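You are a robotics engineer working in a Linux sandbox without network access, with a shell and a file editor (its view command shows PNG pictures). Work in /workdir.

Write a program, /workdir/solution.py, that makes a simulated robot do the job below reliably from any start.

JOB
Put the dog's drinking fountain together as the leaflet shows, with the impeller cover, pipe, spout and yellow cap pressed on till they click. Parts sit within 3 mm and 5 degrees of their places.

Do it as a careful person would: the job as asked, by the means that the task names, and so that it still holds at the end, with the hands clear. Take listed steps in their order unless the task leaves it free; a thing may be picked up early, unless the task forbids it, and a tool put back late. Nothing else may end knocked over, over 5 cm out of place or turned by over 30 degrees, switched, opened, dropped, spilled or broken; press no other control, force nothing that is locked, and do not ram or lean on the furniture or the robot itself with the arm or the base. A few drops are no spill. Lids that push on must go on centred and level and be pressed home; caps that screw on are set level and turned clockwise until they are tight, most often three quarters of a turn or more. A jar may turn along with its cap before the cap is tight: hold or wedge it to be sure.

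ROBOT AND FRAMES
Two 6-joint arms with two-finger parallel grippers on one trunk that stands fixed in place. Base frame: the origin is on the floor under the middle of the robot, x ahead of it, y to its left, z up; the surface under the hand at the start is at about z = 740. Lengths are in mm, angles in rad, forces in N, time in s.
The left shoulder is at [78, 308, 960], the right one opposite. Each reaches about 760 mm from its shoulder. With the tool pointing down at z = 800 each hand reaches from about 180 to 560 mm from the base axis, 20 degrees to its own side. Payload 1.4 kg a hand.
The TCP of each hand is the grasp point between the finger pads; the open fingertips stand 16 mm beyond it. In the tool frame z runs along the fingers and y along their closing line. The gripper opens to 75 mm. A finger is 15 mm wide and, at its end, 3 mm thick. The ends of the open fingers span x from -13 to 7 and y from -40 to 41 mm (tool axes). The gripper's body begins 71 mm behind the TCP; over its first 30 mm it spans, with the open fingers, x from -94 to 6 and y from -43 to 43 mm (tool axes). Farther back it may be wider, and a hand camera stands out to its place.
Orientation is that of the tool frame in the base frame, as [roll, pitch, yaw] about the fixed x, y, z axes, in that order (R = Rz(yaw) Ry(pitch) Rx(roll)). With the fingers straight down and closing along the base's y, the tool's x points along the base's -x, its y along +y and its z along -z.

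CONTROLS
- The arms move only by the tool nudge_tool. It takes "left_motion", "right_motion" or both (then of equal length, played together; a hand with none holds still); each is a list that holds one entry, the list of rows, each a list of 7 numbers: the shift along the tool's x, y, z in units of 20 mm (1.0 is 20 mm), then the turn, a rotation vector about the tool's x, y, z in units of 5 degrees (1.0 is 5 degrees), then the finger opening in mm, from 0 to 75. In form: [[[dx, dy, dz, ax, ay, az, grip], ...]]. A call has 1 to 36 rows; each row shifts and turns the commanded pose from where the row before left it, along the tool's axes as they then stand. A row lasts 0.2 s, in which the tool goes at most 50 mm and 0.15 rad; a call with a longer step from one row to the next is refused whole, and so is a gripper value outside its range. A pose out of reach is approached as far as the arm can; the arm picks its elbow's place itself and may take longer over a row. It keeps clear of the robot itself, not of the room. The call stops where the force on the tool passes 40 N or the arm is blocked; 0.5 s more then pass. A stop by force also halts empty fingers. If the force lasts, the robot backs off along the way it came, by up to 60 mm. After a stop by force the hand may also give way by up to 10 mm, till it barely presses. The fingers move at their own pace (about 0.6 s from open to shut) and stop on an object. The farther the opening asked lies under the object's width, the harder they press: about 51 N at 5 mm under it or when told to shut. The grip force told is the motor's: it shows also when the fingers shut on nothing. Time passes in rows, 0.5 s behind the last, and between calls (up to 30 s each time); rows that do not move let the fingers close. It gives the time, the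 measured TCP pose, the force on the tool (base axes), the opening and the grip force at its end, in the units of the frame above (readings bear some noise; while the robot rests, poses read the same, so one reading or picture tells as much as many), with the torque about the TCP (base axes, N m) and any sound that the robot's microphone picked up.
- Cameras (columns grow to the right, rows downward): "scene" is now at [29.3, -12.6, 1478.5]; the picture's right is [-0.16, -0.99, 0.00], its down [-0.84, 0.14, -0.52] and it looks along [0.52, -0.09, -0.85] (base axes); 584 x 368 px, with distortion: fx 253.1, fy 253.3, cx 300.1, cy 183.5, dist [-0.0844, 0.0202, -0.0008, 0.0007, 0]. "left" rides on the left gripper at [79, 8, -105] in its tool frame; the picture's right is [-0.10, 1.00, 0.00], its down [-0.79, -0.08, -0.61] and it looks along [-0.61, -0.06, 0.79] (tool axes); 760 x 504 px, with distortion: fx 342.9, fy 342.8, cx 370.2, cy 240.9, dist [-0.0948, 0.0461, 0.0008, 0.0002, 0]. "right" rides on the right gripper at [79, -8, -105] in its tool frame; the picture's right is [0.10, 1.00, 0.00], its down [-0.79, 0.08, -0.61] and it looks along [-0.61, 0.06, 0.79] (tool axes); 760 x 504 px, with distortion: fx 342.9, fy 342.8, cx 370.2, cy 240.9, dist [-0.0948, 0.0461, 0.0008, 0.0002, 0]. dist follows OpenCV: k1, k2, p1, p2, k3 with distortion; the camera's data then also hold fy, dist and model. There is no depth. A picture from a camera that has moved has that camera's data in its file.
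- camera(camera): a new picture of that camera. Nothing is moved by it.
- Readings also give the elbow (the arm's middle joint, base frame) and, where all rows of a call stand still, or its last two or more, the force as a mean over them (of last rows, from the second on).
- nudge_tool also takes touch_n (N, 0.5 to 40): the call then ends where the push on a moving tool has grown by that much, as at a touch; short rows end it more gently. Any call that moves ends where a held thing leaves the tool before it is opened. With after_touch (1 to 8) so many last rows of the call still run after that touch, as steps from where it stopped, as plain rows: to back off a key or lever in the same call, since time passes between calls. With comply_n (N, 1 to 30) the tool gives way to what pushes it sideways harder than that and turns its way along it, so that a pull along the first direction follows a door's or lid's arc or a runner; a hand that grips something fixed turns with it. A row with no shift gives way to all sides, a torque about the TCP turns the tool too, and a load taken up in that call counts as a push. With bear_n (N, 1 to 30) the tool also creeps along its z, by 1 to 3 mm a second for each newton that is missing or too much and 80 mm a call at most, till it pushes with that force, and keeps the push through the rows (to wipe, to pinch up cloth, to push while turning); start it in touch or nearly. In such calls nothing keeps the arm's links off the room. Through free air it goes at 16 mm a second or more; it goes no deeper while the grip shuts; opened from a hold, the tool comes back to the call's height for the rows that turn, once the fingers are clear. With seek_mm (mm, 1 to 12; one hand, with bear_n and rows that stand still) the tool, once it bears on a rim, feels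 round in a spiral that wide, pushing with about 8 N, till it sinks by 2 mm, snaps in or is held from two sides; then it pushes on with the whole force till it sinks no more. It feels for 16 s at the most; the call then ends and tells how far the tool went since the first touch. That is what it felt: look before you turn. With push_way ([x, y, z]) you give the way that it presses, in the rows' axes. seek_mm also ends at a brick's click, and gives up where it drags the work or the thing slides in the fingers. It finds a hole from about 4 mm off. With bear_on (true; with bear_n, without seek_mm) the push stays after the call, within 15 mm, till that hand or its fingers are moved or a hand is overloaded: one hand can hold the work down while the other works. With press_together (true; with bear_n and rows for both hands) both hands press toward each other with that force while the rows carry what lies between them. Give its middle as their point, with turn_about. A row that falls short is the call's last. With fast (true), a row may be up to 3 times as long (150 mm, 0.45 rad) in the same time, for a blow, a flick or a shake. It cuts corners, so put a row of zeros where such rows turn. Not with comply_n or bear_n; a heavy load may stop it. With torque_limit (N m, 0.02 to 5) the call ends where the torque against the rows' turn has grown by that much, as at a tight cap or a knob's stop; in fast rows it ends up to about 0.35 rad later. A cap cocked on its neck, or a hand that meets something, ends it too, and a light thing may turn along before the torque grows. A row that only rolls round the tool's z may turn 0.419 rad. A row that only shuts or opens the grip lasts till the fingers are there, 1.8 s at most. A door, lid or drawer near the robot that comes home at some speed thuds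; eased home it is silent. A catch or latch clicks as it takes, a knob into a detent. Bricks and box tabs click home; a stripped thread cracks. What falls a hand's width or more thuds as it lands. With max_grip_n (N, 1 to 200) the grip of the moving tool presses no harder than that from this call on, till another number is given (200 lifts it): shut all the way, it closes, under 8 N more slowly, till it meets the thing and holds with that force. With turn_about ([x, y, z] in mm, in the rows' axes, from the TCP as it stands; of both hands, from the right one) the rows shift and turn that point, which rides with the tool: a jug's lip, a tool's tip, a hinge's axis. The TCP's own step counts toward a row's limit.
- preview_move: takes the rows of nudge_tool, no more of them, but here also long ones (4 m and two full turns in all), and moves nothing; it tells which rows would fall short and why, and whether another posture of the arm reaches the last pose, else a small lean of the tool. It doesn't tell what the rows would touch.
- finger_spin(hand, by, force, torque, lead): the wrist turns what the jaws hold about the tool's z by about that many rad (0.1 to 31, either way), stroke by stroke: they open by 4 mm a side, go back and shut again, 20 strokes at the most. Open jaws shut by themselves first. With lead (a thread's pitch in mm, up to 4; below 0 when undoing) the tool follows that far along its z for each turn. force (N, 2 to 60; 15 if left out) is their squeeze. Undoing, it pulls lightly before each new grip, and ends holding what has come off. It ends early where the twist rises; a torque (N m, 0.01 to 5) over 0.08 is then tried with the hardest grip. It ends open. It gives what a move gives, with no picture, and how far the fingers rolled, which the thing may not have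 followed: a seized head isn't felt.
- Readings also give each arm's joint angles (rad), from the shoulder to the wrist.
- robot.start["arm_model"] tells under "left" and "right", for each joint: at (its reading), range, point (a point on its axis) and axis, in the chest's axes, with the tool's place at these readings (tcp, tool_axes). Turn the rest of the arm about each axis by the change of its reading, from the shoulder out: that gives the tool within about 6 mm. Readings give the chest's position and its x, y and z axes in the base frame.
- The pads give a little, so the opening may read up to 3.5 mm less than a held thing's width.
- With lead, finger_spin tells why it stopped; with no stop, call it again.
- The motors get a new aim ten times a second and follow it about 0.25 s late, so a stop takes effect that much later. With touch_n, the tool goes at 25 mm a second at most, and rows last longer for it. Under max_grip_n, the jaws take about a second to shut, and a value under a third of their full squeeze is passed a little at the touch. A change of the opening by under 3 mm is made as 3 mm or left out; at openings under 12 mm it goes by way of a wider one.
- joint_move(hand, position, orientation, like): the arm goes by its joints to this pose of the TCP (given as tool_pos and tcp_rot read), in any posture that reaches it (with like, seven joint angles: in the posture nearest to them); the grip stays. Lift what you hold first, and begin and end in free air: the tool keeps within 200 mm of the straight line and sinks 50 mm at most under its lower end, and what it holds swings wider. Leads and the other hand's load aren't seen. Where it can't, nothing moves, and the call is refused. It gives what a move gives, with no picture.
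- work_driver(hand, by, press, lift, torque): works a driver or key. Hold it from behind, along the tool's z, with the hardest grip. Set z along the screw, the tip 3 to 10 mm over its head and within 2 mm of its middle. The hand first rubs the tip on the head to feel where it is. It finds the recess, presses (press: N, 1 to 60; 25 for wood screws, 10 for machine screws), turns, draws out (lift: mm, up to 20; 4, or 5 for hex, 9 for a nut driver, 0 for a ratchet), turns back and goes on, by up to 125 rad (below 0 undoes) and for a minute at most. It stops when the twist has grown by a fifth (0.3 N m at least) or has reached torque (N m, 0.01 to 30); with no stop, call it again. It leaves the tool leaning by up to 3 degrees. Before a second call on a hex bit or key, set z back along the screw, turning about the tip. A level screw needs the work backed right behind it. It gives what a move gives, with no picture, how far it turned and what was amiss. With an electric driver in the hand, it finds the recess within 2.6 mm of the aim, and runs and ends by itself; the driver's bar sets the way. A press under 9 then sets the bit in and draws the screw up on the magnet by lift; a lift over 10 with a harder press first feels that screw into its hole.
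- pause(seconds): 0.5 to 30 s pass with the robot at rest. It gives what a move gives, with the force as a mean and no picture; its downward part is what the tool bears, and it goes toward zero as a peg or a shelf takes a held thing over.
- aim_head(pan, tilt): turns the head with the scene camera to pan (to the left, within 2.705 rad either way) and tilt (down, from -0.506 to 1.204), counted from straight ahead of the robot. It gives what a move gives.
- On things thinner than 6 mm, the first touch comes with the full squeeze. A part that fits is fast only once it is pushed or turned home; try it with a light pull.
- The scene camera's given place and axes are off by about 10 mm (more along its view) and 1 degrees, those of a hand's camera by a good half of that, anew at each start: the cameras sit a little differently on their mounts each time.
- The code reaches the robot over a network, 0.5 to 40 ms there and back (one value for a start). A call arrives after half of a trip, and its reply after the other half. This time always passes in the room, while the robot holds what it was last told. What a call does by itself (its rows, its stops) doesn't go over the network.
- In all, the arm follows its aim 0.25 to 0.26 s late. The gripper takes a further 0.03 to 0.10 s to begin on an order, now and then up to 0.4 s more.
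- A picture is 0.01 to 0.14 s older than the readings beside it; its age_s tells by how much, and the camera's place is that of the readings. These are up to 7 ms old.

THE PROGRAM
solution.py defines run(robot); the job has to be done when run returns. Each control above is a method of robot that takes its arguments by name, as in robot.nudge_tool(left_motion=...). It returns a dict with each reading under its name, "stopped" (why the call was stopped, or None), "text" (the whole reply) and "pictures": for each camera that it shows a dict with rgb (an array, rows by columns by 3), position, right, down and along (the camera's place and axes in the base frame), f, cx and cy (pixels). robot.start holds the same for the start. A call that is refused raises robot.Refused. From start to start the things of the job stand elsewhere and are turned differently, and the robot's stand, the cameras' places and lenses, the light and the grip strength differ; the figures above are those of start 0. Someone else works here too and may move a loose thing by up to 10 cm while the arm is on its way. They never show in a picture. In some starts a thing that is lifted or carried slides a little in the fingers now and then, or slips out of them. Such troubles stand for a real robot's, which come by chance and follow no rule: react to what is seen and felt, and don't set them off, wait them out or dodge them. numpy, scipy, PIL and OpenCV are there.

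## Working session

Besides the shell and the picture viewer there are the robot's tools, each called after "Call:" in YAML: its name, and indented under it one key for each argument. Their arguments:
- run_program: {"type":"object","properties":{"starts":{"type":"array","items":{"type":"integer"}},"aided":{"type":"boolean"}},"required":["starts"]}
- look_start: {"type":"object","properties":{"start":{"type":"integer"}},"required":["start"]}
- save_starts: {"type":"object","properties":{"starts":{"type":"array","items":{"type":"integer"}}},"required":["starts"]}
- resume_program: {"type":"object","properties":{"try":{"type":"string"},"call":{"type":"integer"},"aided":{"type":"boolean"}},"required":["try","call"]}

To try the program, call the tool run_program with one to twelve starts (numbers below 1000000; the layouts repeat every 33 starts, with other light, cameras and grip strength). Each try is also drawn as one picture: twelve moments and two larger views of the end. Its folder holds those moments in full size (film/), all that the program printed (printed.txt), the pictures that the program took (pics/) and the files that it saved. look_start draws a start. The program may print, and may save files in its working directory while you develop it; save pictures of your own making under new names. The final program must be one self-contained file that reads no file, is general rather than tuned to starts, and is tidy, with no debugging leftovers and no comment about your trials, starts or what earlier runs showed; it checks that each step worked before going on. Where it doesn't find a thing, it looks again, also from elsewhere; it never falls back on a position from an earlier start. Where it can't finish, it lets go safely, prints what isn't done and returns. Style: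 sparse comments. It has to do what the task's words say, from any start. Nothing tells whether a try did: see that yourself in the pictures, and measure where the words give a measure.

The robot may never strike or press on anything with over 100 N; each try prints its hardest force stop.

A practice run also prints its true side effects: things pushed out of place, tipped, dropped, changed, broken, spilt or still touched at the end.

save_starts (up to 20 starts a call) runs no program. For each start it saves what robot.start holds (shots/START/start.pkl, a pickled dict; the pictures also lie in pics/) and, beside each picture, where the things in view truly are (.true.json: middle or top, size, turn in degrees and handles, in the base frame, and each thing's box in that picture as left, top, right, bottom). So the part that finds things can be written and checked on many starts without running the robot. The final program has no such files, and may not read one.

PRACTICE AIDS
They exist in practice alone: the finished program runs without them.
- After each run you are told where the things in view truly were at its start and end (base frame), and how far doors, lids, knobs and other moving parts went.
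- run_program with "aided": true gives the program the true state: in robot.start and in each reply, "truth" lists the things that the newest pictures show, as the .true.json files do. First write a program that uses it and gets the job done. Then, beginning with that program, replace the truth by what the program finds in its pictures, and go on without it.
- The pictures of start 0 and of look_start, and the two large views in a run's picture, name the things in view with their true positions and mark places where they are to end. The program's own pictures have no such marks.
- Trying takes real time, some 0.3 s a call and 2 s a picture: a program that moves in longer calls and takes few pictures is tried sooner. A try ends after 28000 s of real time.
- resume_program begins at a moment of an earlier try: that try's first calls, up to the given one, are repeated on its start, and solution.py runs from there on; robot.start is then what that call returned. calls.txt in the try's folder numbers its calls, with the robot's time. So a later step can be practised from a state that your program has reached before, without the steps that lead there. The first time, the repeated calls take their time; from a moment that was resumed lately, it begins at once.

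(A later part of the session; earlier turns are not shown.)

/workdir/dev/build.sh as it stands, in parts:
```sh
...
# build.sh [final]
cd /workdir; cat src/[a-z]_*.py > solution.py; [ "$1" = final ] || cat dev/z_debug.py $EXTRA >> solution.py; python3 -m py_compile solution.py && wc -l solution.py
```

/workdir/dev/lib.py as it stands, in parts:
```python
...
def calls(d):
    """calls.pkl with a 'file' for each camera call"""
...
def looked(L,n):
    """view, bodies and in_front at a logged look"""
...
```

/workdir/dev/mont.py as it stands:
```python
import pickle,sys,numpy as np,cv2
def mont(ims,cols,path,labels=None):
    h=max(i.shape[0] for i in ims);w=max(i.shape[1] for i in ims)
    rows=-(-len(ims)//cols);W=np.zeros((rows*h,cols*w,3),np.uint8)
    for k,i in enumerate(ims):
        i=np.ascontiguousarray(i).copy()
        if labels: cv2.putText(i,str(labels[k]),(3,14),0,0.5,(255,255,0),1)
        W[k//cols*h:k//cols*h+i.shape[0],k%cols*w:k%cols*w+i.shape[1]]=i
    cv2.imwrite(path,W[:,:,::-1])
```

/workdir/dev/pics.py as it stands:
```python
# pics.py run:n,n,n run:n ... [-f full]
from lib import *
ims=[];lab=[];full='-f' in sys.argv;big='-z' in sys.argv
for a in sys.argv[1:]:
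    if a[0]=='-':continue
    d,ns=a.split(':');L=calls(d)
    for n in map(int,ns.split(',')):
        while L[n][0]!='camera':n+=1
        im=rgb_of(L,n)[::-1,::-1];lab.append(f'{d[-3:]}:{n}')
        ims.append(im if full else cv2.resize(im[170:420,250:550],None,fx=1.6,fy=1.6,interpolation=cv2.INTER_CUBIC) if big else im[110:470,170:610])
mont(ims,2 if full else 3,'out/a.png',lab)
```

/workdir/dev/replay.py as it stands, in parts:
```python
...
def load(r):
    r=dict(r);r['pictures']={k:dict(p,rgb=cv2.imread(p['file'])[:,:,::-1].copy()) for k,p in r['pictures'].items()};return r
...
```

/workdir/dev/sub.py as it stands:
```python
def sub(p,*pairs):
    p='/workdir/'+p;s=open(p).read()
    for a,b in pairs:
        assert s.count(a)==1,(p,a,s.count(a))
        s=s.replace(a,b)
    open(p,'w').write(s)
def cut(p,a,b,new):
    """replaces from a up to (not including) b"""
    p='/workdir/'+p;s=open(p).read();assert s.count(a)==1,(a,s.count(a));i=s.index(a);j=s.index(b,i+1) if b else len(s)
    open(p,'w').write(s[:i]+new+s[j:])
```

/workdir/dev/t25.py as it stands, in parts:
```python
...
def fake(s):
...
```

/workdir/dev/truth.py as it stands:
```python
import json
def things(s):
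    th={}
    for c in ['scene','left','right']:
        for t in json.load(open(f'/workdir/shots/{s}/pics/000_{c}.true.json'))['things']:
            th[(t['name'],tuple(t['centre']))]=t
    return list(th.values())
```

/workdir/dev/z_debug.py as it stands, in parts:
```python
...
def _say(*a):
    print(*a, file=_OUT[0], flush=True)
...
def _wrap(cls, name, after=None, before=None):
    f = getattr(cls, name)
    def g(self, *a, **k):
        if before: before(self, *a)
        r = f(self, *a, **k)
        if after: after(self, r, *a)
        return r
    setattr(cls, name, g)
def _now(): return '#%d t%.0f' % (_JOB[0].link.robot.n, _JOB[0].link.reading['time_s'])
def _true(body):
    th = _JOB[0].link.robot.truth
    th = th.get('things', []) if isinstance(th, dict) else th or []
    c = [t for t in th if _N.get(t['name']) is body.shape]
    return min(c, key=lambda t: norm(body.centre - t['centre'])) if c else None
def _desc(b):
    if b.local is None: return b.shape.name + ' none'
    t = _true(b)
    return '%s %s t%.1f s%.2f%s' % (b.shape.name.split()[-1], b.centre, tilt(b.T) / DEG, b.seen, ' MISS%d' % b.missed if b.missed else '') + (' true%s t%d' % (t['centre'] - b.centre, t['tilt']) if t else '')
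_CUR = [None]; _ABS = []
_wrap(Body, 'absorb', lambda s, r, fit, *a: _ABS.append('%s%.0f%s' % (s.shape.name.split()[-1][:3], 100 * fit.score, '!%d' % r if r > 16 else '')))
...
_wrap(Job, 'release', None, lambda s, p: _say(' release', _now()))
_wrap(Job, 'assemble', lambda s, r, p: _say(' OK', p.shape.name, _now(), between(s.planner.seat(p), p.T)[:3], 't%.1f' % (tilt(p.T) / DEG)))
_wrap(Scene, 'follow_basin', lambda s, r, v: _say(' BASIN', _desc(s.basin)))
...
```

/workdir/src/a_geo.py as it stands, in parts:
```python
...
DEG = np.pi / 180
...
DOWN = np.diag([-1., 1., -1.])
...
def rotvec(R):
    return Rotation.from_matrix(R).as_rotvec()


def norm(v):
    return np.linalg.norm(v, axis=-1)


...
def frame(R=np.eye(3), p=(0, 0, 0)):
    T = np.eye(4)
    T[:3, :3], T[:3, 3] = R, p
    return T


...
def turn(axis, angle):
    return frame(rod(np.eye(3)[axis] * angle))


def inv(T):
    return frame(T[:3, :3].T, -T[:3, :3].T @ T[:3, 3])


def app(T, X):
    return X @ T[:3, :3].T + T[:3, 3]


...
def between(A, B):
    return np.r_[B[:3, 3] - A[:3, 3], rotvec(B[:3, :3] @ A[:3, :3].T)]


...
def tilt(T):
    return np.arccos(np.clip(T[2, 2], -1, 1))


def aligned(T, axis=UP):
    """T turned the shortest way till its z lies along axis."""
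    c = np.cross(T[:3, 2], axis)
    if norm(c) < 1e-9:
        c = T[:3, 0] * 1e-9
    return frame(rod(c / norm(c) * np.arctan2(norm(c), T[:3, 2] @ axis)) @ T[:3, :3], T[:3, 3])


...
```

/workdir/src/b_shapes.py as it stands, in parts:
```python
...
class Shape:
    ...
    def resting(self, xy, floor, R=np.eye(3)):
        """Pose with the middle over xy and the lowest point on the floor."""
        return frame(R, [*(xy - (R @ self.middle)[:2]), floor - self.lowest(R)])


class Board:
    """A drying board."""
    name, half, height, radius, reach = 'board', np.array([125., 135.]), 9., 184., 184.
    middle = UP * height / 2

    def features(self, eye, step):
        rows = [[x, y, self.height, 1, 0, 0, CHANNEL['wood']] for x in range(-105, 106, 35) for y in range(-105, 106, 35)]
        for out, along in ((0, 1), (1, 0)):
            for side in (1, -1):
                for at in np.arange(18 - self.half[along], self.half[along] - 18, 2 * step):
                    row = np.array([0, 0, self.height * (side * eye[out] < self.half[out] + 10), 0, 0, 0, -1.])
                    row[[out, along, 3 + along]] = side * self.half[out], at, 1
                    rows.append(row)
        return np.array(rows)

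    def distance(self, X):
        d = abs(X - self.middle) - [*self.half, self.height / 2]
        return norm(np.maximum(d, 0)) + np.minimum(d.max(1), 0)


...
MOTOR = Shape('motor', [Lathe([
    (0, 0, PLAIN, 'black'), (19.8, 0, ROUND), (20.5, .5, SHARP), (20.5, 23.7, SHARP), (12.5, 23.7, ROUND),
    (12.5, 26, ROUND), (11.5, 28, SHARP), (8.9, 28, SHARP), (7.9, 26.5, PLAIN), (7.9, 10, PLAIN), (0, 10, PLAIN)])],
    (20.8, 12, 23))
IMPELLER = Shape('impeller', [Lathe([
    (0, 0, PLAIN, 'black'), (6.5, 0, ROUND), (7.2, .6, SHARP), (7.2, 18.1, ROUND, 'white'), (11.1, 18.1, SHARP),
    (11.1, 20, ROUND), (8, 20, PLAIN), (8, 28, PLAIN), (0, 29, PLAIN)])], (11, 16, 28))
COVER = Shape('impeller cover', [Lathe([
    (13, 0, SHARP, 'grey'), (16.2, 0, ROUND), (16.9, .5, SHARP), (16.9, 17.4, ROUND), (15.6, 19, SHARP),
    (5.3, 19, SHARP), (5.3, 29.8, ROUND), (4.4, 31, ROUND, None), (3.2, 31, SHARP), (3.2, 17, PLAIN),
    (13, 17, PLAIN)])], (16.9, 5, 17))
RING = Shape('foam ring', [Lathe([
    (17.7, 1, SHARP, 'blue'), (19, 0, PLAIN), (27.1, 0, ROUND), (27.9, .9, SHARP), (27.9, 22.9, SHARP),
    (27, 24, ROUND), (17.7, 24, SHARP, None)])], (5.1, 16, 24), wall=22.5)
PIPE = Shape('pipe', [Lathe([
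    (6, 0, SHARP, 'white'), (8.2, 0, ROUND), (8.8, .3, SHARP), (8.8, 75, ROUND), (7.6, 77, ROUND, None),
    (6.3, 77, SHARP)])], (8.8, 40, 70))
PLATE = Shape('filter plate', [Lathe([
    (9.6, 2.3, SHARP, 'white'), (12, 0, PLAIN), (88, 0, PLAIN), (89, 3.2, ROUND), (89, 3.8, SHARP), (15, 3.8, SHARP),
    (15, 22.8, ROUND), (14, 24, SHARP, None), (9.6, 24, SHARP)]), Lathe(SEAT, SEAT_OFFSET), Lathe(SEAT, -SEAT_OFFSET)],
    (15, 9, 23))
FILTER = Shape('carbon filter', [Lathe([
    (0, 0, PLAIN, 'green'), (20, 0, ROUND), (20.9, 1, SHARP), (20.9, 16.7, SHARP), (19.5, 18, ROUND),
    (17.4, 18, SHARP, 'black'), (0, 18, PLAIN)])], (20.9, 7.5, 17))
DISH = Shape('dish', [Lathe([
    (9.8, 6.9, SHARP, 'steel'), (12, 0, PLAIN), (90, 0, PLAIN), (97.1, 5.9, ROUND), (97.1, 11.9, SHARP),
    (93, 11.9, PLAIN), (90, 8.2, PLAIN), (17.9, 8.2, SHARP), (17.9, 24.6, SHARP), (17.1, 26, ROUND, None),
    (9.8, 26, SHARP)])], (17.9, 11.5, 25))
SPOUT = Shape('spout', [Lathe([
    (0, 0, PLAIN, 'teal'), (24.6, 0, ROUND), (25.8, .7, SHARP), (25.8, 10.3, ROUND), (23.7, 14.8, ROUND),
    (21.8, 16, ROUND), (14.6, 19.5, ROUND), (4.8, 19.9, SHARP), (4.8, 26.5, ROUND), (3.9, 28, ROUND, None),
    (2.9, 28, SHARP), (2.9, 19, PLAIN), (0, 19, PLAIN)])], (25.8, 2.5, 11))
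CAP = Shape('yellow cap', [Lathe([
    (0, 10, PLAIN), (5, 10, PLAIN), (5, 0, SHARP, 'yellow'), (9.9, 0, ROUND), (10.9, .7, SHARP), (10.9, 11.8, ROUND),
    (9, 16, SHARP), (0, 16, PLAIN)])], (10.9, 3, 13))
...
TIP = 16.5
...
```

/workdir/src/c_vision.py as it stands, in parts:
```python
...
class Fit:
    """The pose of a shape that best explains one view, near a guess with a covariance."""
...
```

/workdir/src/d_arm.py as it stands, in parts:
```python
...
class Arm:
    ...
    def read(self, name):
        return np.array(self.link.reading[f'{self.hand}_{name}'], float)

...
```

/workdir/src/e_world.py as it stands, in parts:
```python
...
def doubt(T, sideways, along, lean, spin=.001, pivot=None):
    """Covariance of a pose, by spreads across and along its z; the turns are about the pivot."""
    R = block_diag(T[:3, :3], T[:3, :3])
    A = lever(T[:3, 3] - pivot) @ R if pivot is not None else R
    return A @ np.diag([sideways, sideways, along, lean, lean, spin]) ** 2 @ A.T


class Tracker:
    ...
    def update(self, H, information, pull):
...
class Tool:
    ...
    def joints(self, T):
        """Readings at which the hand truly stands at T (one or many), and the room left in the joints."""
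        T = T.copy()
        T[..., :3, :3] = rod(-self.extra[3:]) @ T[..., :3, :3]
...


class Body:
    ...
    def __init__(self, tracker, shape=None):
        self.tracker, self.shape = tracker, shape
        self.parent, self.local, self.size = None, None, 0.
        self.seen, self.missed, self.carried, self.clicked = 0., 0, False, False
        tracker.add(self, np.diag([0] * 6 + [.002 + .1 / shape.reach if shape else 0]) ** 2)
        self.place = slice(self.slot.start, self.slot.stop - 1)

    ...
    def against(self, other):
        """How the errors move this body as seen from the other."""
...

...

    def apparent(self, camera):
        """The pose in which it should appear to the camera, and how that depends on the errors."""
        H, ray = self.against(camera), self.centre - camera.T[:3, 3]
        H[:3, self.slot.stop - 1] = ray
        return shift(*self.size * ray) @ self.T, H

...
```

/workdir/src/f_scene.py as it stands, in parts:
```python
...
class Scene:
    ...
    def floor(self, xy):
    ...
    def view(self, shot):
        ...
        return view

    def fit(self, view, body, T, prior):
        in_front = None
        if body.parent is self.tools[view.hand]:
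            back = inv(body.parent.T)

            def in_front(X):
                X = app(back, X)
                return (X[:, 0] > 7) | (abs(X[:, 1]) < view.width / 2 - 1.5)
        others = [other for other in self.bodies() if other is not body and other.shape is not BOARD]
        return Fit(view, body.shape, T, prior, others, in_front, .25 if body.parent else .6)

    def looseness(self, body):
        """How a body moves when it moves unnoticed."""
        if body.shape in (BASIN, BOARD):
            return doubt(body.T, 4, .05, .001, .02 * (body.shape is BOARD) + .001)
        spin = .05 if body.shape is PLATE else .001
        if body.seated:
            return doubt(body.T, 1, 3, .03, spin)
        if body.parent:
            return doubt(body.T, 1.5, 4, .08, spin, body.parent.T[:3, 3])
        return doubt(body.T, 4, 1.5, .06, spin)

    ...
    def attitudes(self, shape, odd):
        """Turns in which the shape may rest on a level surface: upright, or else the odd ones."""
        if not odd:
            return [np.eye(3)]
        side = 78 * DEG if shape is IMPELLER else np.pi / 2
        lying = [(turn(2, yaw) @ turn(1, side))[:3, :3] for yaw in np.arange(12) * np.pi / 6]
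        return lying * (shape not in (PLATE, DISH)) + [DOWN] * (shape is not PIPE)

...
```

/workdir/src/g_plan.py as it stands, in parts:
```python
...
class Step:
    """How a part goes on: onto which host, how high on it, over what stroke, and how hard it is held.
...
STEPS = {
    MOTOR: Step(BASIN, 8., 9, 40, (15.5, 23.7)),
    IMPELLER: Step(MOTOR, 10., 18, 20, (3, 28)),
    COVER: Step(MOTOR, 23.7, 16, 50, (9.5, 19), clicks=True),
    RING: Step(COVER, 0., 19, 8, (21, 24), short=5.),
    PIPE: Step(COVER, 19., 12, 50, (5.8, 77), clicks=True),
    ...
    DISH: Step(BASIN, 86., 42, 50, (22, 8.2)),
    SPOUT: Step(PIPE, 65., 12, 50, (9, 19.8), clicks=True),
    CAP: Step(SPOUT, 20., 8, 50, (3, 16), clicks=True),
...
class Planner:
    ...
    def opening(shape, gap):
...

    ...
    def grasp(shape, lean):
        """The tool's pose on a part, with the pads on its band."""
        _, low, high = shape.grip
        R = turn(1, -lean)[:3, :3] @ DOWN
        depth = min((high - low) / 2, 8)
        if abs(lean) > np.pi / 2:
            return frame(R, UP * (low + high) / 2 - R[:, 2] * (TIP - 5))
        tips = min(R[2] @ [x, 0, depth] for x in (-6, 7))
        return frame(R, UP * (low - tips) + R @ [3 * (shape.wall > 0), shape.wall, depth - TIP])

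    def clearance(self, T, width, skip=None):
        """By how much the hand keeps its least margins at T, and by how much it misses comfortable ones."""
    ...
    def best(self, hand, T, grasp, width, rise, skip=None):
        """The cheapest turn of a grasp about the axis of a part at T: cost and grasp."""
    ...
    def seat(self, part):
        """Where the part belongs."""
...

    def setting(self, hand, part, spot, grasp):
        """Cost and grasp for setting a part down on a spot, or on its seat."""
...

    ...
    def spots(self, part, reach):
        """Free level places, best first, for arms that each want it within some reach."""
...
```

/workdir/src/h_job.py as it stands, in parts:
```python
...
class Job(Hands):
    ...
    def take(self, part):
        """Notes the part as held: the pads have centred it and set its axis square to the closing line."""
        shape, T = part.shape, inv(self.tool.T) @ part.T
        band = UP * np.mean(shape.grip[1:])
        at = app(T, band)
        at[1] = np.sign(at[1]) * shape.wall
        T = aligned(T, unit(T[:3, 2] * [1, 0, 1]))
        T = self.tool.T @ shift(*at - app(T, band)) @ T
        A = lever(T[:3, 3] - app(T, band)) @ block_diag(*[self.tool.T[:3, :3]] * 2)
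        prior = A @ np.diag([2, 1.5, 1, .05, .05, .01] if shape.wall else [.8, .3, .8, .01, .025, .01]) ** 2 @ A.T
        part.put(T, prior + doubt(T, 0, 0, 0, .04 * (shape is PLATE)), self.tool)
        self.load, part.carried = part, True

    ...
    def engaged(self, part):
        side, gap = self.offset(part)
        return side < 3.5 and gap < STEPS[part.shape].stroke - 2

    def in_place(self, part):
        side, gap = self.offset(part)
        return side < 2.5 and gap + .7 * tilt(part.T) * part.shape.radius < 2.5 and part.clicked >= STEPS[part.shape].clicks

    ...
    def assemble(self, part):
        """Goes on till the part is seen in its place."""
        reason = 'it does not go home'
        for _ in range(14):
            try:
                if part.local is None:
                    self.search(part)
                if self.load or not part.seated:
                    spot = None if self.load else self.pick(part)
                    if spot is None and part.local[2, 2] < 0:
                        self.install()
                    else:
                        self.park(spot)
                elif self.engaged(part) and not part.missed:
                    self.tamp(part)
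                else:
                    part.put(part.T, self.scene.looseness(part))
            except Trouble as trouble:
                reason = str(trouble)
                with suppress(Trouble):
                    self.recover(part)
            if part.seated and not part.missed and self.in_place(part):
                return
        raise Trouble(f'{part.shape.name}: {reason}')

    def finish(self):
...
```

```bash
cd /workdir; cat > dev/lg.sh <<'E'
#!/bin/bash
# lg.sh run [from-pattern] [n lines]
grep -v '^  File\|^    ' /workdir/runs/$1/log.txt | awk -v p="${2:-survey}" 'f||$0~p{f=1;print}' | head -${3:-60} | sed 's/  */ /g;s/\[ /[/g;s/ \]/]/g' | cut -c1-${4:-150}
E
chmod +x dev/lg.sh; dev/lg.sh 015_start17 '== foam' 34; echo; grep -c . runs/015_start22/log.txt; grep 'OK\|TROUBLE\|TAMP\|heard\|took\|plan\|push\|end cpu' runs/015_start22/log.txt | sed 's/  */ /g;s/\[ /[/g;s/ \]/]/g' | cut -c1-110 | uniq
```

```text
== foam ring #114 t149
 plan right cost 0.6 lean 7 seat
 look #117 t156 w22.0 ring [338.9 -206.8 761.2] t0.1 s0.90 true[0.1 -0.2 -0.2] t0 | bas70 boa78 mot36 cov67 rin90 pip57 dis82 spo90 cap74
 settle ring [338.9 -206.8 761.2] t0.1 s0.90 true[0.1 -0.2 -0.2] t0
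 plan right cost 0.7 lean 7 seat
 look #119 t158 w22.0 ring [338.9 -206.9 761.2] t0.1 s0.88 true[0.1 -0.1 -0.2] t0 | bas78 boa80 cov71 rin88 dis85 spo84
 look #121 t159 w22.0 ring [338.9 -206.9 761.1] t0.1 s0.87 true[0.1 -0.1 -0.1] t0 | bas74 boa75 rin87 dis82 spo87
 took #122 t162 w8.4
 look #124 t163 w8.7 ring [339.2 -208.6 783.5] t0.2 s0.87 MISS1 true[-2.2 0.6 1.5] t1 | bas74 boa75 cov74 dis85 spo85 cap79 -rin
 look #126 t166 w8.7 ring [371.7 -48.2 877.9] t1.0 s0.38 true[-9.7 -9.8 18.1] t15 seat[-10.6 -7.2 93.9] relerr[-10.1 -9.6 17.6] | bas66 boa80 boa68 ri
 look #128 t167 w8.4 ring [381.3 -40.4 817.6] t0.7 s0.40 true[-9.3 -9.6 17.4] t16 seat[-1.2 0.5 33.4] relerr[-9.7 -9.4 17.1] | bas63 cov50 rin40 pla68
 look #130 t168 w8.4 ring [382.8 -41.3 810.4] t0.4 s0.41 true[-8.8 -9.7 17.6] t16 seat[0.3 -0.4 26.3] relerr[-9.3 -9.5 17.2] | bas62 cov39 rin41 pla68
 look #132 t169 w8.7 ring [383.1 -40.9 805.4] t0.2 s0.40 true[-9.1 -10.1 17.6] t16 seat[0.5 -0.8 21.3] relerr[-9.3 -9.2 17.2] | bas61!19 rin40 pla68 f
 slid #133 t171 F[0.7 0.5 2.7] w8.7 off[-0.7 0. 5.6] tilt0.1 miss [-0.7 0. 2.1]
 relax #134 t172 F[0.3 0.2 -0.2] w8.7 off[-1.6 -0.1 6.4] tilt0.2
 look #135 t172 w8.7 ring [382.1 -38.7 792.7] t5.5 s0.34 true[-7.1 -10.3 16.3] t13 seat[0.7 2. 8.7] relerr[-7.5 -9.5 15.9] | bas60 rin34!16 pla73 fil7
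 release #135 t172
 look #138 t174 w18.6 ring [381.9 -39.4 792.8] t5.4 s0.34 MISS1 true[-8.9 -5.6 1.2] t35 seat[0.4 1.5 8.7] relerr[-9.2 -5. 0.8] | bas59 pla74 fil79 spo
 plan left cost 0.4 lean 7 seat
 look #141 t182 w22.3 ring [381.9 -39.4 792.8] t5.4 s0.34 MISS1 true[-8.9 -5.6 1.2] t35 | bas61 boa70 dis72 spo84 cap77 -cov -rin
 find ring [374.3 -55.8 779.2] t94.3 s0.36 true[-1.3 10.8 14.8] t35
 settle ring [374.3 -55.5 779.6] t94.6 s0.42 true[-1.3 10.5 14.4] t35
 plan None cost inf None seat
 TROUBLE there is no way to take it #141 t182
 look #144 t187 w22.3 ring [374. -55.1 779.7] t95.7 s0.36 true[-1. 10.1 14.3] t35 | bas56 boa71 rin36 dis69 spo73 -cov
 settle ring [374. -55.1 779.7] t95.7 s0.36 true[-1. 10.1 14.3] t35
 plan None cost inf None seat
 look #147 t195 w22.6 ring [373.9 -55.1 779.7] t95.7 s0.36 MISS1 true[-0.9 10.1 14.3] t35 | bas70 boa66 cov34!65 pip56 pla62 fil73 fil68 spo75 cap86 -
 find ring [373.9 -55.1 779.7] t95.7 s0.36 MISS1 true[-0.9 10.1 14.3] t35
 settle ring [373.9 -55.1 779.7] t95.7 s0.36 MISS1 true[-0.9 10.1 14.3] t35
 TROUBLE it is not where it was #147 t195
 tour #148 t198
 find foam ring none
 TROUBLE it is not to be seen #165 t216

283
 plan left cost 0.4 lean 14 seat
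 plan right cost 0.3 lean 14 seat
 took #34 t68 w40.9
 push [-0. -0. -7.] #48 t80 F[1. 0.3 8.3] w40.9 off[-0.2 -1. 1.6] tilt0.2
 push [-0. -0. -12.] #49 t81 F[-2.8 -1.7 10.5] w40.9 off[-0.4 -2. -1.3] tilt0.1
 OK motor #54 t85 [-0.2 0. 1.5] t0.5
 plan left cost 0.2 lean 7 seat
 took #64 t97 w20.8
 OK impeller #80 t111 [-0.1 -0.1 0.9] t0.5
 plan left cost 0.4 lean 7 seat
 took #89 t119 w32.8
 push [-0. -0. -7.] #105 t132 F[-0.6 -1. 7.3] w32.8 off[0.1 0.6 -0.3] tilt0.2
 push [-0. -0. -12.] #106 t133 F[1.6 -0.6 11.1] w32.8 off[0.3 1.1 -0.9] tilt0.4
 #107 {'heard': 'snap'}
 push [-0. -0. -17.] #107 t134 F[-3. 1.5 14.] w32.8 off[-0.1 1.7 -3.4] tilt0.4
 OK impeller cover #112 t137 [-0. 0.3 -4.3] t0.9
 plan right cost 0.6 lean 7 seat
 took #120 t149 w9.5
 plan left cost 0.3 lean 7 seat
 took #141 t177 w9.4
 push [-0. -0. -7.] #153 t190 F[-1.2 0. 4.] w7.0 off[2.6 -3.1 2.9] tilt0.8
 OK foam ring #171 t205 [1.6 0.8 -13.] t1.6
 plan left cost 0.3 lean 7 seat
 took #180 t213 w16.2
 push [-0. -0. -7.] #192 t224 F[0.2 -1.7 7.1] w16.1 off[0.1 0.1 1.9] tilt0.1
 push [-0. -0. -12.] #193 t225 F[0.6 -2. 12.1] w16.1 off[-0. 0.6 0.9] tilt0.1
 #194 {'heard': 'snap'}
 push [-0. -0. -17.] #194 t226 F[-2.9 2.9 14.6] w16.1 off[-1.1 -0.6 -0.5] tilt0.4
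 OK pipe #199 t230 [1.9 -1.2 0.8] t3.1
 plan left cost 0.3 lean 14 seat
 took #208 t239 w29.0
 push [-0. -0. -7.] #226 t255 F[-0.8 0.7 4.5] w29.0 off[-1.3 0.8 0.1] tilt0.1
 OK filter plate #231 t258 [-1.2 0.4 0.5] t0.1
 plan left cost 0.6 lean 7 seat
 took #238 t267 w40.6
 push [-0. -0. -7.] #252 t279 F[3.3 -2.3 7.9] w40.6 off[0.9 0.4 -0.8] tilt0.4
 OK carbon filter #257 t282 [-0.1 -0.6 0.8] t0.1
 plan left cost 0.6 lean 7 seat
 plan left cost 0.6 lean 14 seat
 took #266 t292 w40.9
 push [-0. -0. -7.] #278 t305 F[-3.2 3.4 5.2] w40.9 off[-0.5 -0.7 -0.5] tilt0.1
 OK carbon filter #283 t308 [0.5 0.4 1.5] t0.3
 plan right cost 0.2 lean 0 seat
 took #291 t320 w35.2
 push [-0. -0. -7.] #307 t334 F[-0.9 0.5 4.6] w35.2 off[0.7 0.2 -0.4] tilt0.3
 OK dish #312 t338 [-0. 1.8 -0.6] t1.1
 plan right cost 0.2 lean 0 seat
 took #321 t346 w50.6
 push [-0. -0. -7.] #335 t356 F[1.8 1.8 6.9] w50.5 off[-0.5 -1.3 -0.5] tilt0.2
 push [-0. -0. -12.] #336 t358 F[0.2 1.5 11.4] w50.5 off[-0.8 -1.3 -1.5] tilt0.4
 #337 {'heard': 'snap'}
 push [-0. -0. -17.] #337 t358 F[-1.2 -0.7 14.4] w50.5 off[-0.8 -1.1 -3.4] tilt0.4
 OK spout #342 t362 [-0.3 0.6 -1.2] t1.1
 plan right cost 0.1 lean 0 seat
 took #351 t371 w20.9
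 push [-0. -0. -7.] #363 t382 F[1.6 1.7 7.5] w20.9 off[-0.3 -1.3 -0.5] tilt0.1
 push [-0. -0. -12.] #364 t383 F[0.3 1.5 11.9] w20.9 off[-0.6 -1.6 -1.6] tilt0.4
 push [-0. -0. -17.] #365 t384 F[-1.2 -0.9 13.9] w20.9 off[-1. -1.7 -2.7] tilt0.7
 #366 {'heard': 'snap'}
 push [-0. -0. -22.] #366 t384 F[-1.2 -1.1 19.3] w20.9 off[-1.7 -1.9 -4.1] tilt0.8
 OK yellow cap #371 t388 [-0.4 -0.5 1.3] t0.9
end cpu 84 #372 t392
```

View /workdir/runs/015_start22/film.png

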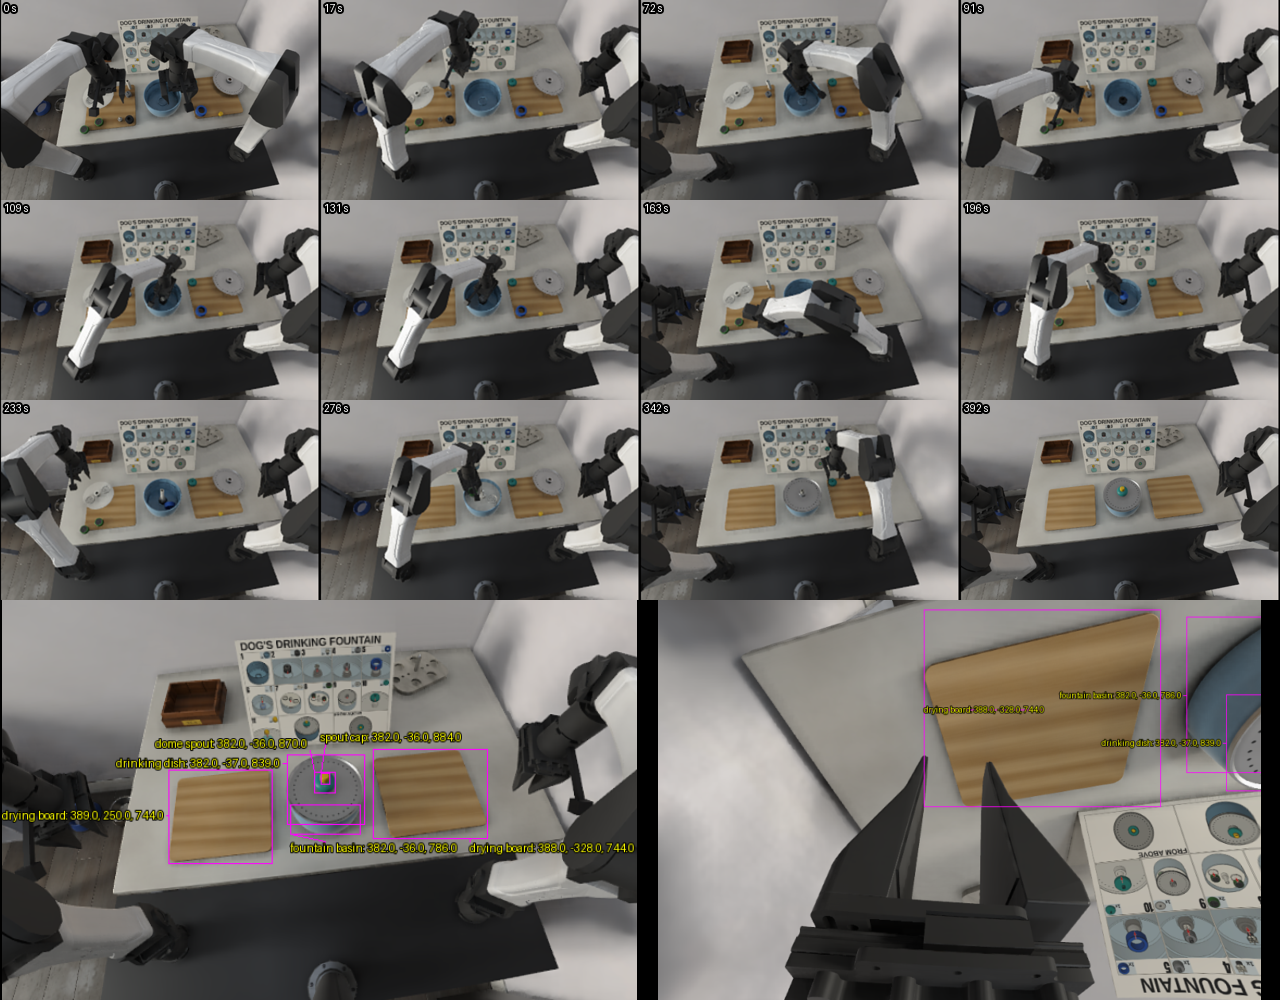

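```bash
cd /workdir; dev/lg.sh 015_start22 'look #10[3-4]' 40 175| grep -v 'plan\|settle\|push\|relax\|slid'; python3 dev/pics.py 015_start17:121,124,130 015_start22:122,150,171 -z
```

```text
 look #103 t129 w32.8 cover [382.7 -36.7 807.5] t0.0 s0.56 true[0.3 0.7 0.5] t1 seat[0.7 -0.4 19.] relerr[0.2 0.5 0.8] | bas55 boa75 mot50 imp69 cov56 rin81 dis47 cap75
 #107 {'heard': 'snap'}
 look #109 t135 w32.8 cover [382.7 -36.4 788.8] t1.1 s0.48 true[-0.7 0.4 0.2] t0 seat[0. 0.2 -3.] relerr[-0.8 0.5 2.8] | bas58 mot35!28 cov48 rin75 dis53 cap79
 release #109 t135
 look #112 t137 w41.8 cover [382.6 -36.4 787.5] t0.9 s0.61 true[0.4 0.4 0.5] t0 seat[-0. 0.3 -4.3] relerr[-0.7 0.6 5.1] | bas56 boa74 mot32 cov61 rin83 dis65 cap76
 OK impeller cover #112 t137 [-0. 0.3 -4.3] t0.9
== foam ring #112 t137
 look #115 t144 w21.8 ring [296.4 -229.3 761.2] t0.2 s0.77 true[0.6 0.3 -0.2] t0 | bas60 boa72 mot36 cov56 rin77 pip61 pla62 dis73 cap79
 look #117 t146 w21.8 ring [296.2 -229.4 761.1] t0.2 s0.75 true[0.8 0.4 -0.1] t0 | bas64 boa65 rin75 dis76 cap73
 look #119 t148 w21.8 ring [296.2 -229.4 761.1] t0.2 s0.74 true[0.8 0.4 -0.1] t0 | bas63 boa66 rin74 dis79 cap76
 took #120 t149 w9.5
 look #122 t151 w8.6 ring [296. -228.7 782.9] t0.2 s0.74 MISS1 true[-2. 0.7 2.1] t1 | bas64 boa55 dis76 cap73 -rin
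 look #124 t154 w6.7 ring [382.2 -37. 870.7] t0.1 s0.74 MISS3 true[-1.2 -1. 1.3] t0 seat[-0.9 -2.1 90.5] relerr[-0.8 0.2 -3.] | bas56 boa37 mot39!52 cov48!46 pip56 -rin
 park #124 t154
 look #127 t159 w6.8 ring [237.3 82.1 765.3] t0.6 s0.74 MISS5 true[-1.3 -2.1 -0.3] t1 | boa71 pip78 -rin
 release #129 t161
 look #133 t164 w17.9 ring [236.3 80.9 753.] t0.2 s0.77 true[-0.3 -0.9 -1.] t0 | bas71 boa75 rin77 pip77
 look #136 t172 w21.8 ring [236.2 80.6 753.6] t0.1 s0.85 true[-0.2 -0.6 -1.6] t0 | boa82 boa90 cov57 rin85 pip75 cap63
 look #138 t174 w21.8 ring [236.3 80.5 753.5] t0.2 s0.80 true[-0.3 -0.5 -1.5] t0 | boa60 boa82 rin80 pip75 cap75
 look #140 t176 w21.8 ring [236.3 80.5 753.6] t0.2 s0.79 true[-0.3 -0.5 -1.6] t0 | boa55 boa80 rin79 pip74 cap73
 took #141 t177 w9.4
 look #143 t178 w8.6 ring [238.3 78.6 775.3] t0.4 s0.79 MISS1 true[-2.3 1.4 -0.3] t1 | boa63 boa82 pip72 cap78 -rin
 look #145 t182 w8.6 ring [381.8 -37.6 876.2] t0.3 s0.33 true[-12.8 7.6 18.8] t8 seat[-1.6 -1.1 93.1] relerr[-12.3 7.1 17.4] | bas66 boa79 mot34!36 cov43!23 rin33 pip72 dis68 
 look #147 t184 w8.6 ring [382.1 -35. 813.8] t0.9 s0.32 true[-12.1 8. 19.2] t8 seat[-1.6 1.3 31.] relerr[-11.5 7.5 17.5] | bas64 boa79 cov51 rin32 pip81 dis71 cap69
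 look #149 t185 w8.5 ring [382.1 -35.4 806.3] t0.7 s0.38 true[-12.1 9.4 18.7] t8 seat[-0.9 2.3 23.5] relerr[-12.2 7.5 17.] | bas63!24 boa82 cov44 rin38 pip77 dis71 cap71
 look #151 t187 w6.4 ring [383.5 -36.9 805.3] t0.2 s0.38 MISS1 true[-11.5 8.9 18.7] t7 seat[0.8 0.3 22.2] relerr[-11.7 7.5 17.3] | bas63 boa80 mot42 cov35 pip75 dis71 cap73 -r
```

View /workdir/out/a.png

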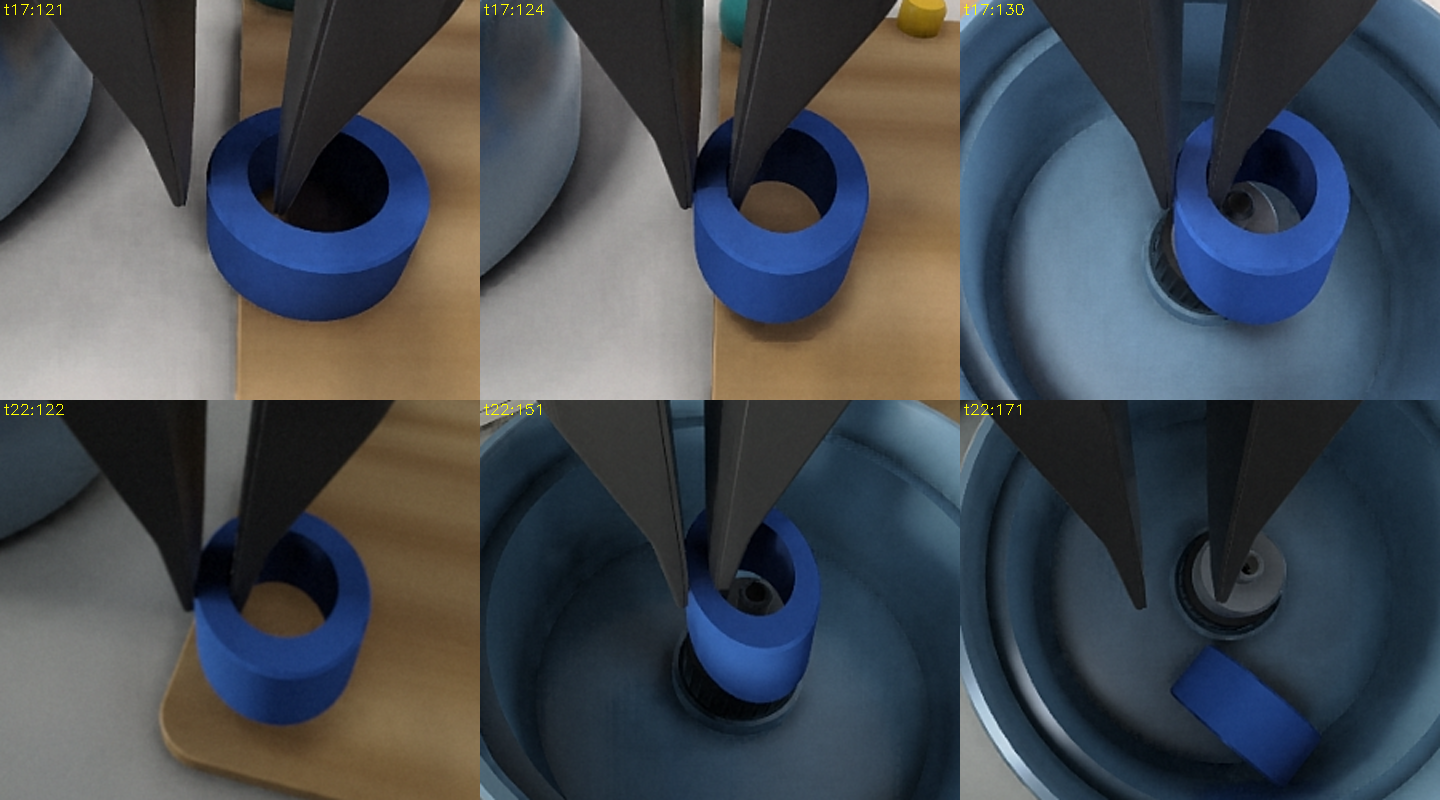

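```bash
cd /workdir; python3 - <<'E'
import sys;sys.path.insert(0,'dev')
from sub import *
sub('src/b_shapes.py',("class Board:",'''class Squashed:
    """A soft shape in a grip, shrunk by a factor along the closing line; that is the y axis of the given frame."""

    def __init__(self, shape, grip, factor):
        self.shape, self.middle = shape, shape.middle
        self.A = grip @ np.diag([1, factor, 1, 1]) @ inv(grip)

    def features(self, eye, step):
        F = self.shape.features(app(np.linalg.inv(self.A), eye), step)
        return np.c_[app(self.A, F[:, :3]), F[:, 3:6] @ self.A[:3, :3].T, F[:, 6]]


class Board:'''))
E
cat > dev/t37.py <<'E'
from lib import *
for d in ('015_start17','015_start22'):
    L=calls(d);T0=None;was=False
    for n in [n for n in range(len(L)) if '_state' in L[n][2]]:
        st=L[n][2]['_state'];h=[b for b in st['bodies'] if b[0]=='foam ring' and b[3]=='held']
        if not h: was=False;continue
        v,bs,front=looked(L,n);b=[b for b in bs if b.shape is RING][0]
        if not was:T0=inv(st['tool'])@b.T;was=True
        T=st['tool']@T0;th=L[n][2]['truth'];th=th['things'] if isinstance(th,dict) else th
        c=np.array([t for t in th if t['name']=='foam ring'][0]['centre'],float);best=[]
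        for s in np.arange(.5,1.01,.025):
            f=Fit(v,Squashed(RING,inv(T)@st['tool'],s),T,doubt(T,2,.7,.02),[],front);best.append((f.score,s,f))
        sc,s,f=max(best,key=lambda x:x[0]);it=inv(st['tool'])
        print(d[-2:],n,'w%.1f'%st['width'],'s%.3f sc%.2f'%(s,sc),'fit',app(it@f.T,RING.middle).round(1),'true',app(it,c).round(1),'guess',app(T0,RING.middle).round(1),'tilt',(rotvec(f.T[:3,:3]@T[:3,:3].T)@st['tool'][:3,:3]/DEG).round(0))
E
OMP_NUM_THREADS=1 python3 dev/t37.py
```

```text
17 124 w8.7 s0.775 sc0.79 fit [ -0.1 -22.2  19.8] true [  0.4 -21.9  19.9] guess [ -1.7 -22.5  21.6] tilt [ 1. -0. -0.]
17 126 w8.7 s0.775 sc0.81 fit [  0.1 -22.3  19.7] true [  0.6 -22.2  20. ] guess [ -1.7 -22.5  21.6] tilt [ 1. -0. -0.]
17 128 w8.4 s0.775 sc0.85 fit [  0.3 -22.4  19.7] true [  0.7 -21.9  20.4] guess [ -1.7 -22.5  21.6] tilt [ 1. -0. -0.]
17 130 w8.4 s0.775 sc0.81 fit [  0.3 -22.4  19.8] true [  0.6 -22.3  20.2] guess [ -1.7 -22.5  21.6] tilt [ 1. -0. -0.]
17 132 w8.7 s0.775 sc0.82 fit [  0.4 -22.4  19.7] true [  0.9 -22.8  20.2] guess [ -1.7 -22.5  21.6] tilt [ 1.  0. -0.]
17 135 w8.7 s0.775 sc0.81 fit [ -1.2 -22.5  19. ] true [ -1.1 -23.3  19.2] guess [ -1.7 -22.5  21.6] tilt [ 3. -7. -0.]
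22 122 w8.6 s0.800 sc0.59 fit [  0.1 -21.9  20.6] true [  0.5 -21.4  18.9] guess [ -1.  -22.5  21.2] tilt [ 1. -0. -0.]
22 124 w6.7 s0.650 sc0.54 fit [  0.6 -22.5  21.3] true [  0.1 -21.6  19.8] guess [ -1.  -22.5  21.2] tilt [ 2.  1. -0.]
22 127 w6.8 s0.650 sc0.61 fit [  0.6 -22.8  21.4] true [  1.4 -22.6  21.2] guess [ -1.  -22.5  21.2] tilt [ 1.  0. -0.]
22 143 w8.6 s0.775 sc0.64 fit [  0.2 -22.2  19.2] true [  0.2 -23.   20.1] guess [ -2.5 -22.5  20.1] tilt [ 1.  0. -0.]
22 145 w8.6 s0.775 sc0.64 fit [  0.  -22.2  19.7] true [  0.6 -21.9  19.4] guess [ -2.5 -22.5  20.1] tilt [ 1.  0. -0.]
22 147 w8.6 s0.775 sc0.61 fit [  0.  -22.1  19.7] true [  0.4 -22.   19.5] guess [ -2.5 -22.5  20.1] tilt [ 2.  0. -0.]
22 149 w8.5 s0.775 sc0.64 fit [ -0.1 -22.1  19.9] true [  1.2 -20.8  20.1] guess [ -2.5 -22.5  20.1] tilt [ 2.  0. -0.]
22 151 w6.4 s0.625 sc0.63 fit [ -0.2 -22.6  21.1] true [  0.1 -20.8  19.9] guess [ -2.5 -22.5  20.1] tilt [ 1.  2. -0.]
22 155 w7.0 s0.650 sc0.68 fit [  0.3 -22.8  19.4] true [  0.7 -21.5  19.8] guess [ -2.5 -22.5  20.1] tilt [ 2. -0. -0.]
22 157 w7.1 s0.675 sc0.69 fit [ -0.6 -22.4  20.8] true [ -0.1 -20.8  18.9] guess [ -2.5 -22.5  20.1] tilt [ 2. -1. -0.]
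22 159 w7.1 s0.675 sc0.68 fit [ -0.5 -22.4  20.8] true [ -0.1 -21.3  18.3] guess [ -2.5 -22.5  20.1] tilt [ 1. -1. -0.]
22 161 w7.1 s0.675 sc0.71 fit [ -0.6 -22.3  20.8] true [ -0.9 -20.5  18.8] guess [ -2.5 -22.5  20.1] tilt [ 2. -1. -0.]
22 163 w7.0 s0.675 sc0.72 fit [ -0.9 -22.3  21.2] true [  0.1 -20.6  19. ] guess [ -2.5 -22.5  20.1] tilt [ 1. -1. -0.]
22 165 w7.1 s0.675 sc0.69 fit [ -0.5 -22.4  21. ] true [ -0.1 -20.4  19.5] guess [ -2.5 -22.5  20.1] tilt [ 1. -1. -0.]
22 168 w7.0 s0.675 sc0.71 fit [ -0.8 -22.4  20.9] true [ -1.  -20.2  18.2] guess [ -2.5 -22.5  20.1] tilt [ 1. -1. -0.]
```

```bash
cd /workdir/dev; python3 - <<'E'
from sub import *
sub('src/f_scene.py',
("""        in_front = None
        if body.parent is self.tools[view.hand]:
            back = inv(body.parent.T)
""","""        in_front, shapes = None, [body.shape]
        if body.parent is self.tools[view.hand]:
            back = inv(body.parent.T)
            if body.shape.wall:
                shapes = [Squashed(body.shape, inv(back @ T), min((view.width + pad) / 14.2, 1)) for pad in (2.1, 2.5, 2.9)]
"""),
("        return Fit(view, body.shape, T, prior, others, in_front, .25 if body.parent else .6)",
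"""        by_colour = .25 if body.parent and body.shape in (MOTOR, IMPELLER, COVER, PIPE) else .6
        return max((Fit(view, shape, T, prior, others, in_front, by_colour) for shape in shapes), key=lambda fit: fit.score)"""),
("""        if body.seated:
""","""        if body.home:
            return doubt(body.T, .3, .3, .003, spin)
        if body.seated:
"""),
("return lying * (shape not in (PLATE, DISH)) + [DOWN] * (shape is not PIPE)","return lying * (shape not in (PLATE, DISH)) + [DOWN] * (shape not in (PIPE, RING))"))
sub('src/e_world.py',
("        self.seen, self.missed, self.carried, self.clicked = 0., 0, False, False\n","        self.seen, self.missed = 0., 0\n        self.carried = self.clicked = self.home = False\n"),
("    def apparent(self, camera):",'''    def tie(self, T, spread):
        """Takes in that the body's parent holds it at T."""
        information = np.linalg.inv(spread)
        self.tracker.update(self.against(self.parent), information, information @ between(self.T, T))
        self.home = True

    def apparent(self, camera):'''))
sub('src/g_plan.py',("Step(MOTOR, 23.7, 16","Step(MOTOR, 24.3, 16"),("Step(PIPE, 65.,","Step(PIPE, 64.7,"),("Step(COVER, 0., 19, 8,","Step(COVER, -.5, 19, 7,"),
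("R @ [3 * (shape.wall > 0), shape.wall, depth - TIP]","R @ [0, shape.wall, depth - TIP]"))
sub('src/h_job.py',
("        return side < 3.5 and gap < STEPS[part.shape].stroke - 2","        return side < 3.5 and -4 < gap < STEPS[part.shape].stroke - 2"),
("        return side < 2.5 and gap + .7 * tilt(part.T) * part.shape.radius < 2.5 and part.clicked >= STEPS[part.shape].clicks",
"""        return (side < 2.5 and -3 < gap < 2.5 - .7 * tilt(part.T) * part.shape.radius
                and (part.clicked or not STEPS[part.shape].clicks))"""),
("""self.in_place(part):
                return
""","""self.in_place(part):
                T = aligned(frame(part.T[:3, :3], self.planner.seat(part)[:3, 3]))
                return part.tie(T, doubt(T, .6, .4, .005, 1))
"""),
("[2, 1.5, 1, .05, .05, .01] if shape.wall else [.8, .3, .8, .01, .025, .01]","[1, 1, 1, .02, .03, .01] if shape.wall else [.8, .3, .8, .01, .025, .01]"))
sub('src/b_shapes.py',("wall=22.5","wall=22.2"))
sub('dev/z_debug.py',
("_wrap(Job, 'assemble', lambda s, r, p: _say(' OK', p.shape.name, _now(), between(s.planner.seat(p), p.T)[:3], 't%.1f' % (tilt(p.T) / DEG)))",
"_wrap(Body, 'tie', None, lambda p, *a: _say(' OK', _now(), _desc(p), between(_JOB[0].planner.seat(p), p.T)[:3], _FIT.get(p), 'TRUE', _trueoff(p)))"),
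("_CUR = [None]; _ABS = []","""_CUR = [None]; _ABS = []; _FIT = {}
_Z = {MOTOR: 22, IMPELLER: 32.5, COVER: 48, RING: 44, PIPE: 90, PLATE: 78, FILTER: 79, DISH: 99, SPOUT: 130, CAP: 144}
def _trueoff(p):
    a, b = _true(p), _true(_JOB[0].scene.basin)
    return a and b and 'r%.0f z%.0f t%d' % (abs(norm(np.subtract(a['centre'], b['centre'])[:2]) - 52 * (p.shape is FILTER)), a['centre'][2] - 740 - _Z[p.shape], a['tilt'])
_wrap(Body, 'absorb', lambda s, r, fit, *a: _FIT.__setitem__(s, '%.0f/%.0f' % (100 * fit.support, 100 * fit.colour)))"""))
E
cd ..; cat > dev/t38.py <<'E'
import sys;sys.argv=sys.argv[:1]
exec(open('dev/t25.py').read().split('for s in map')[0])
sc,th=fake(19);pl=Planner(sc);p=sc.parts[-1];print(p.centre,p.T[:3,2])
for hand in ('right',):
  for lean in pl.ODD_LEANS[:8]:
    g=pl.grasp(CAP,lean);c,gr=pl.best(hand,p.T,g,pl.opening(CAP,6),35)
    xy=next(pl.spots(p,{hand:(350,430)}));o=[]
    for ang in (0,12,25,35):
        o.append(min(pl.setting(hand,p,CAP.resting(xy,sc.floor(xy),(turn(2,y)@turn(1,ang*DEG))[:3,:3]),g)[0] for y in np.arange(12)*np.pi/6))
    P=p.T@pl.SPINS@g;q,room=sc.tools[hand].joints(P);k=np.argmin(P[:,2,2])
    print(round(lean/DEG),'pick %.1f'%c,'room %.2f'%room[k],'clear %.1f'%pl.clearance(P[k],34)[0],np.array(o))
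E
OMP_NUM_THREADS=1 python3 dev/t38.py; python3 -c "
import pickle;st=pickle.load(open('shots/0/start.pkl','rb'));print(st['arm_model']['right']['range'])"
```

```text
[ 456.  -240.   750.9] [1. 0. 0.]
42 pick inf room -0.88 clear -18.1 [0.08 0.08 0.08 0.03]
-42 pick inf room -1.00 clear -3.5 [ inf 1.   0.06 0.03]
49 pick inf room -0.70 clear -5.1 [1.08 0.06 0.11 0.06]
-49 pick inf room -0.99 clear -3.3 [ inf 1.57 0.33 0.05]
56 pick inf room -0.51 clear -3.1 [ inf 0.07 0.14 0.09]
-56 pick inf room -0.97 clear -3.1 [ inf  inf 1.02 0.07]
63 pick inf room -0.31 clear -3.1 [ inf  inf 0.17 0.13]
-63 pick inf room -0.96 clear -3.6 [ inf  inf 1.67 0.97]
[[-2.58309, 3.01942], [-1.53589, 2.05949], [0.0, 0.0], [0.03491, 3.05433], [-1.53589, 1.53589], [0.03491, 3.10669], [-2.05949, 2.05949]]
```

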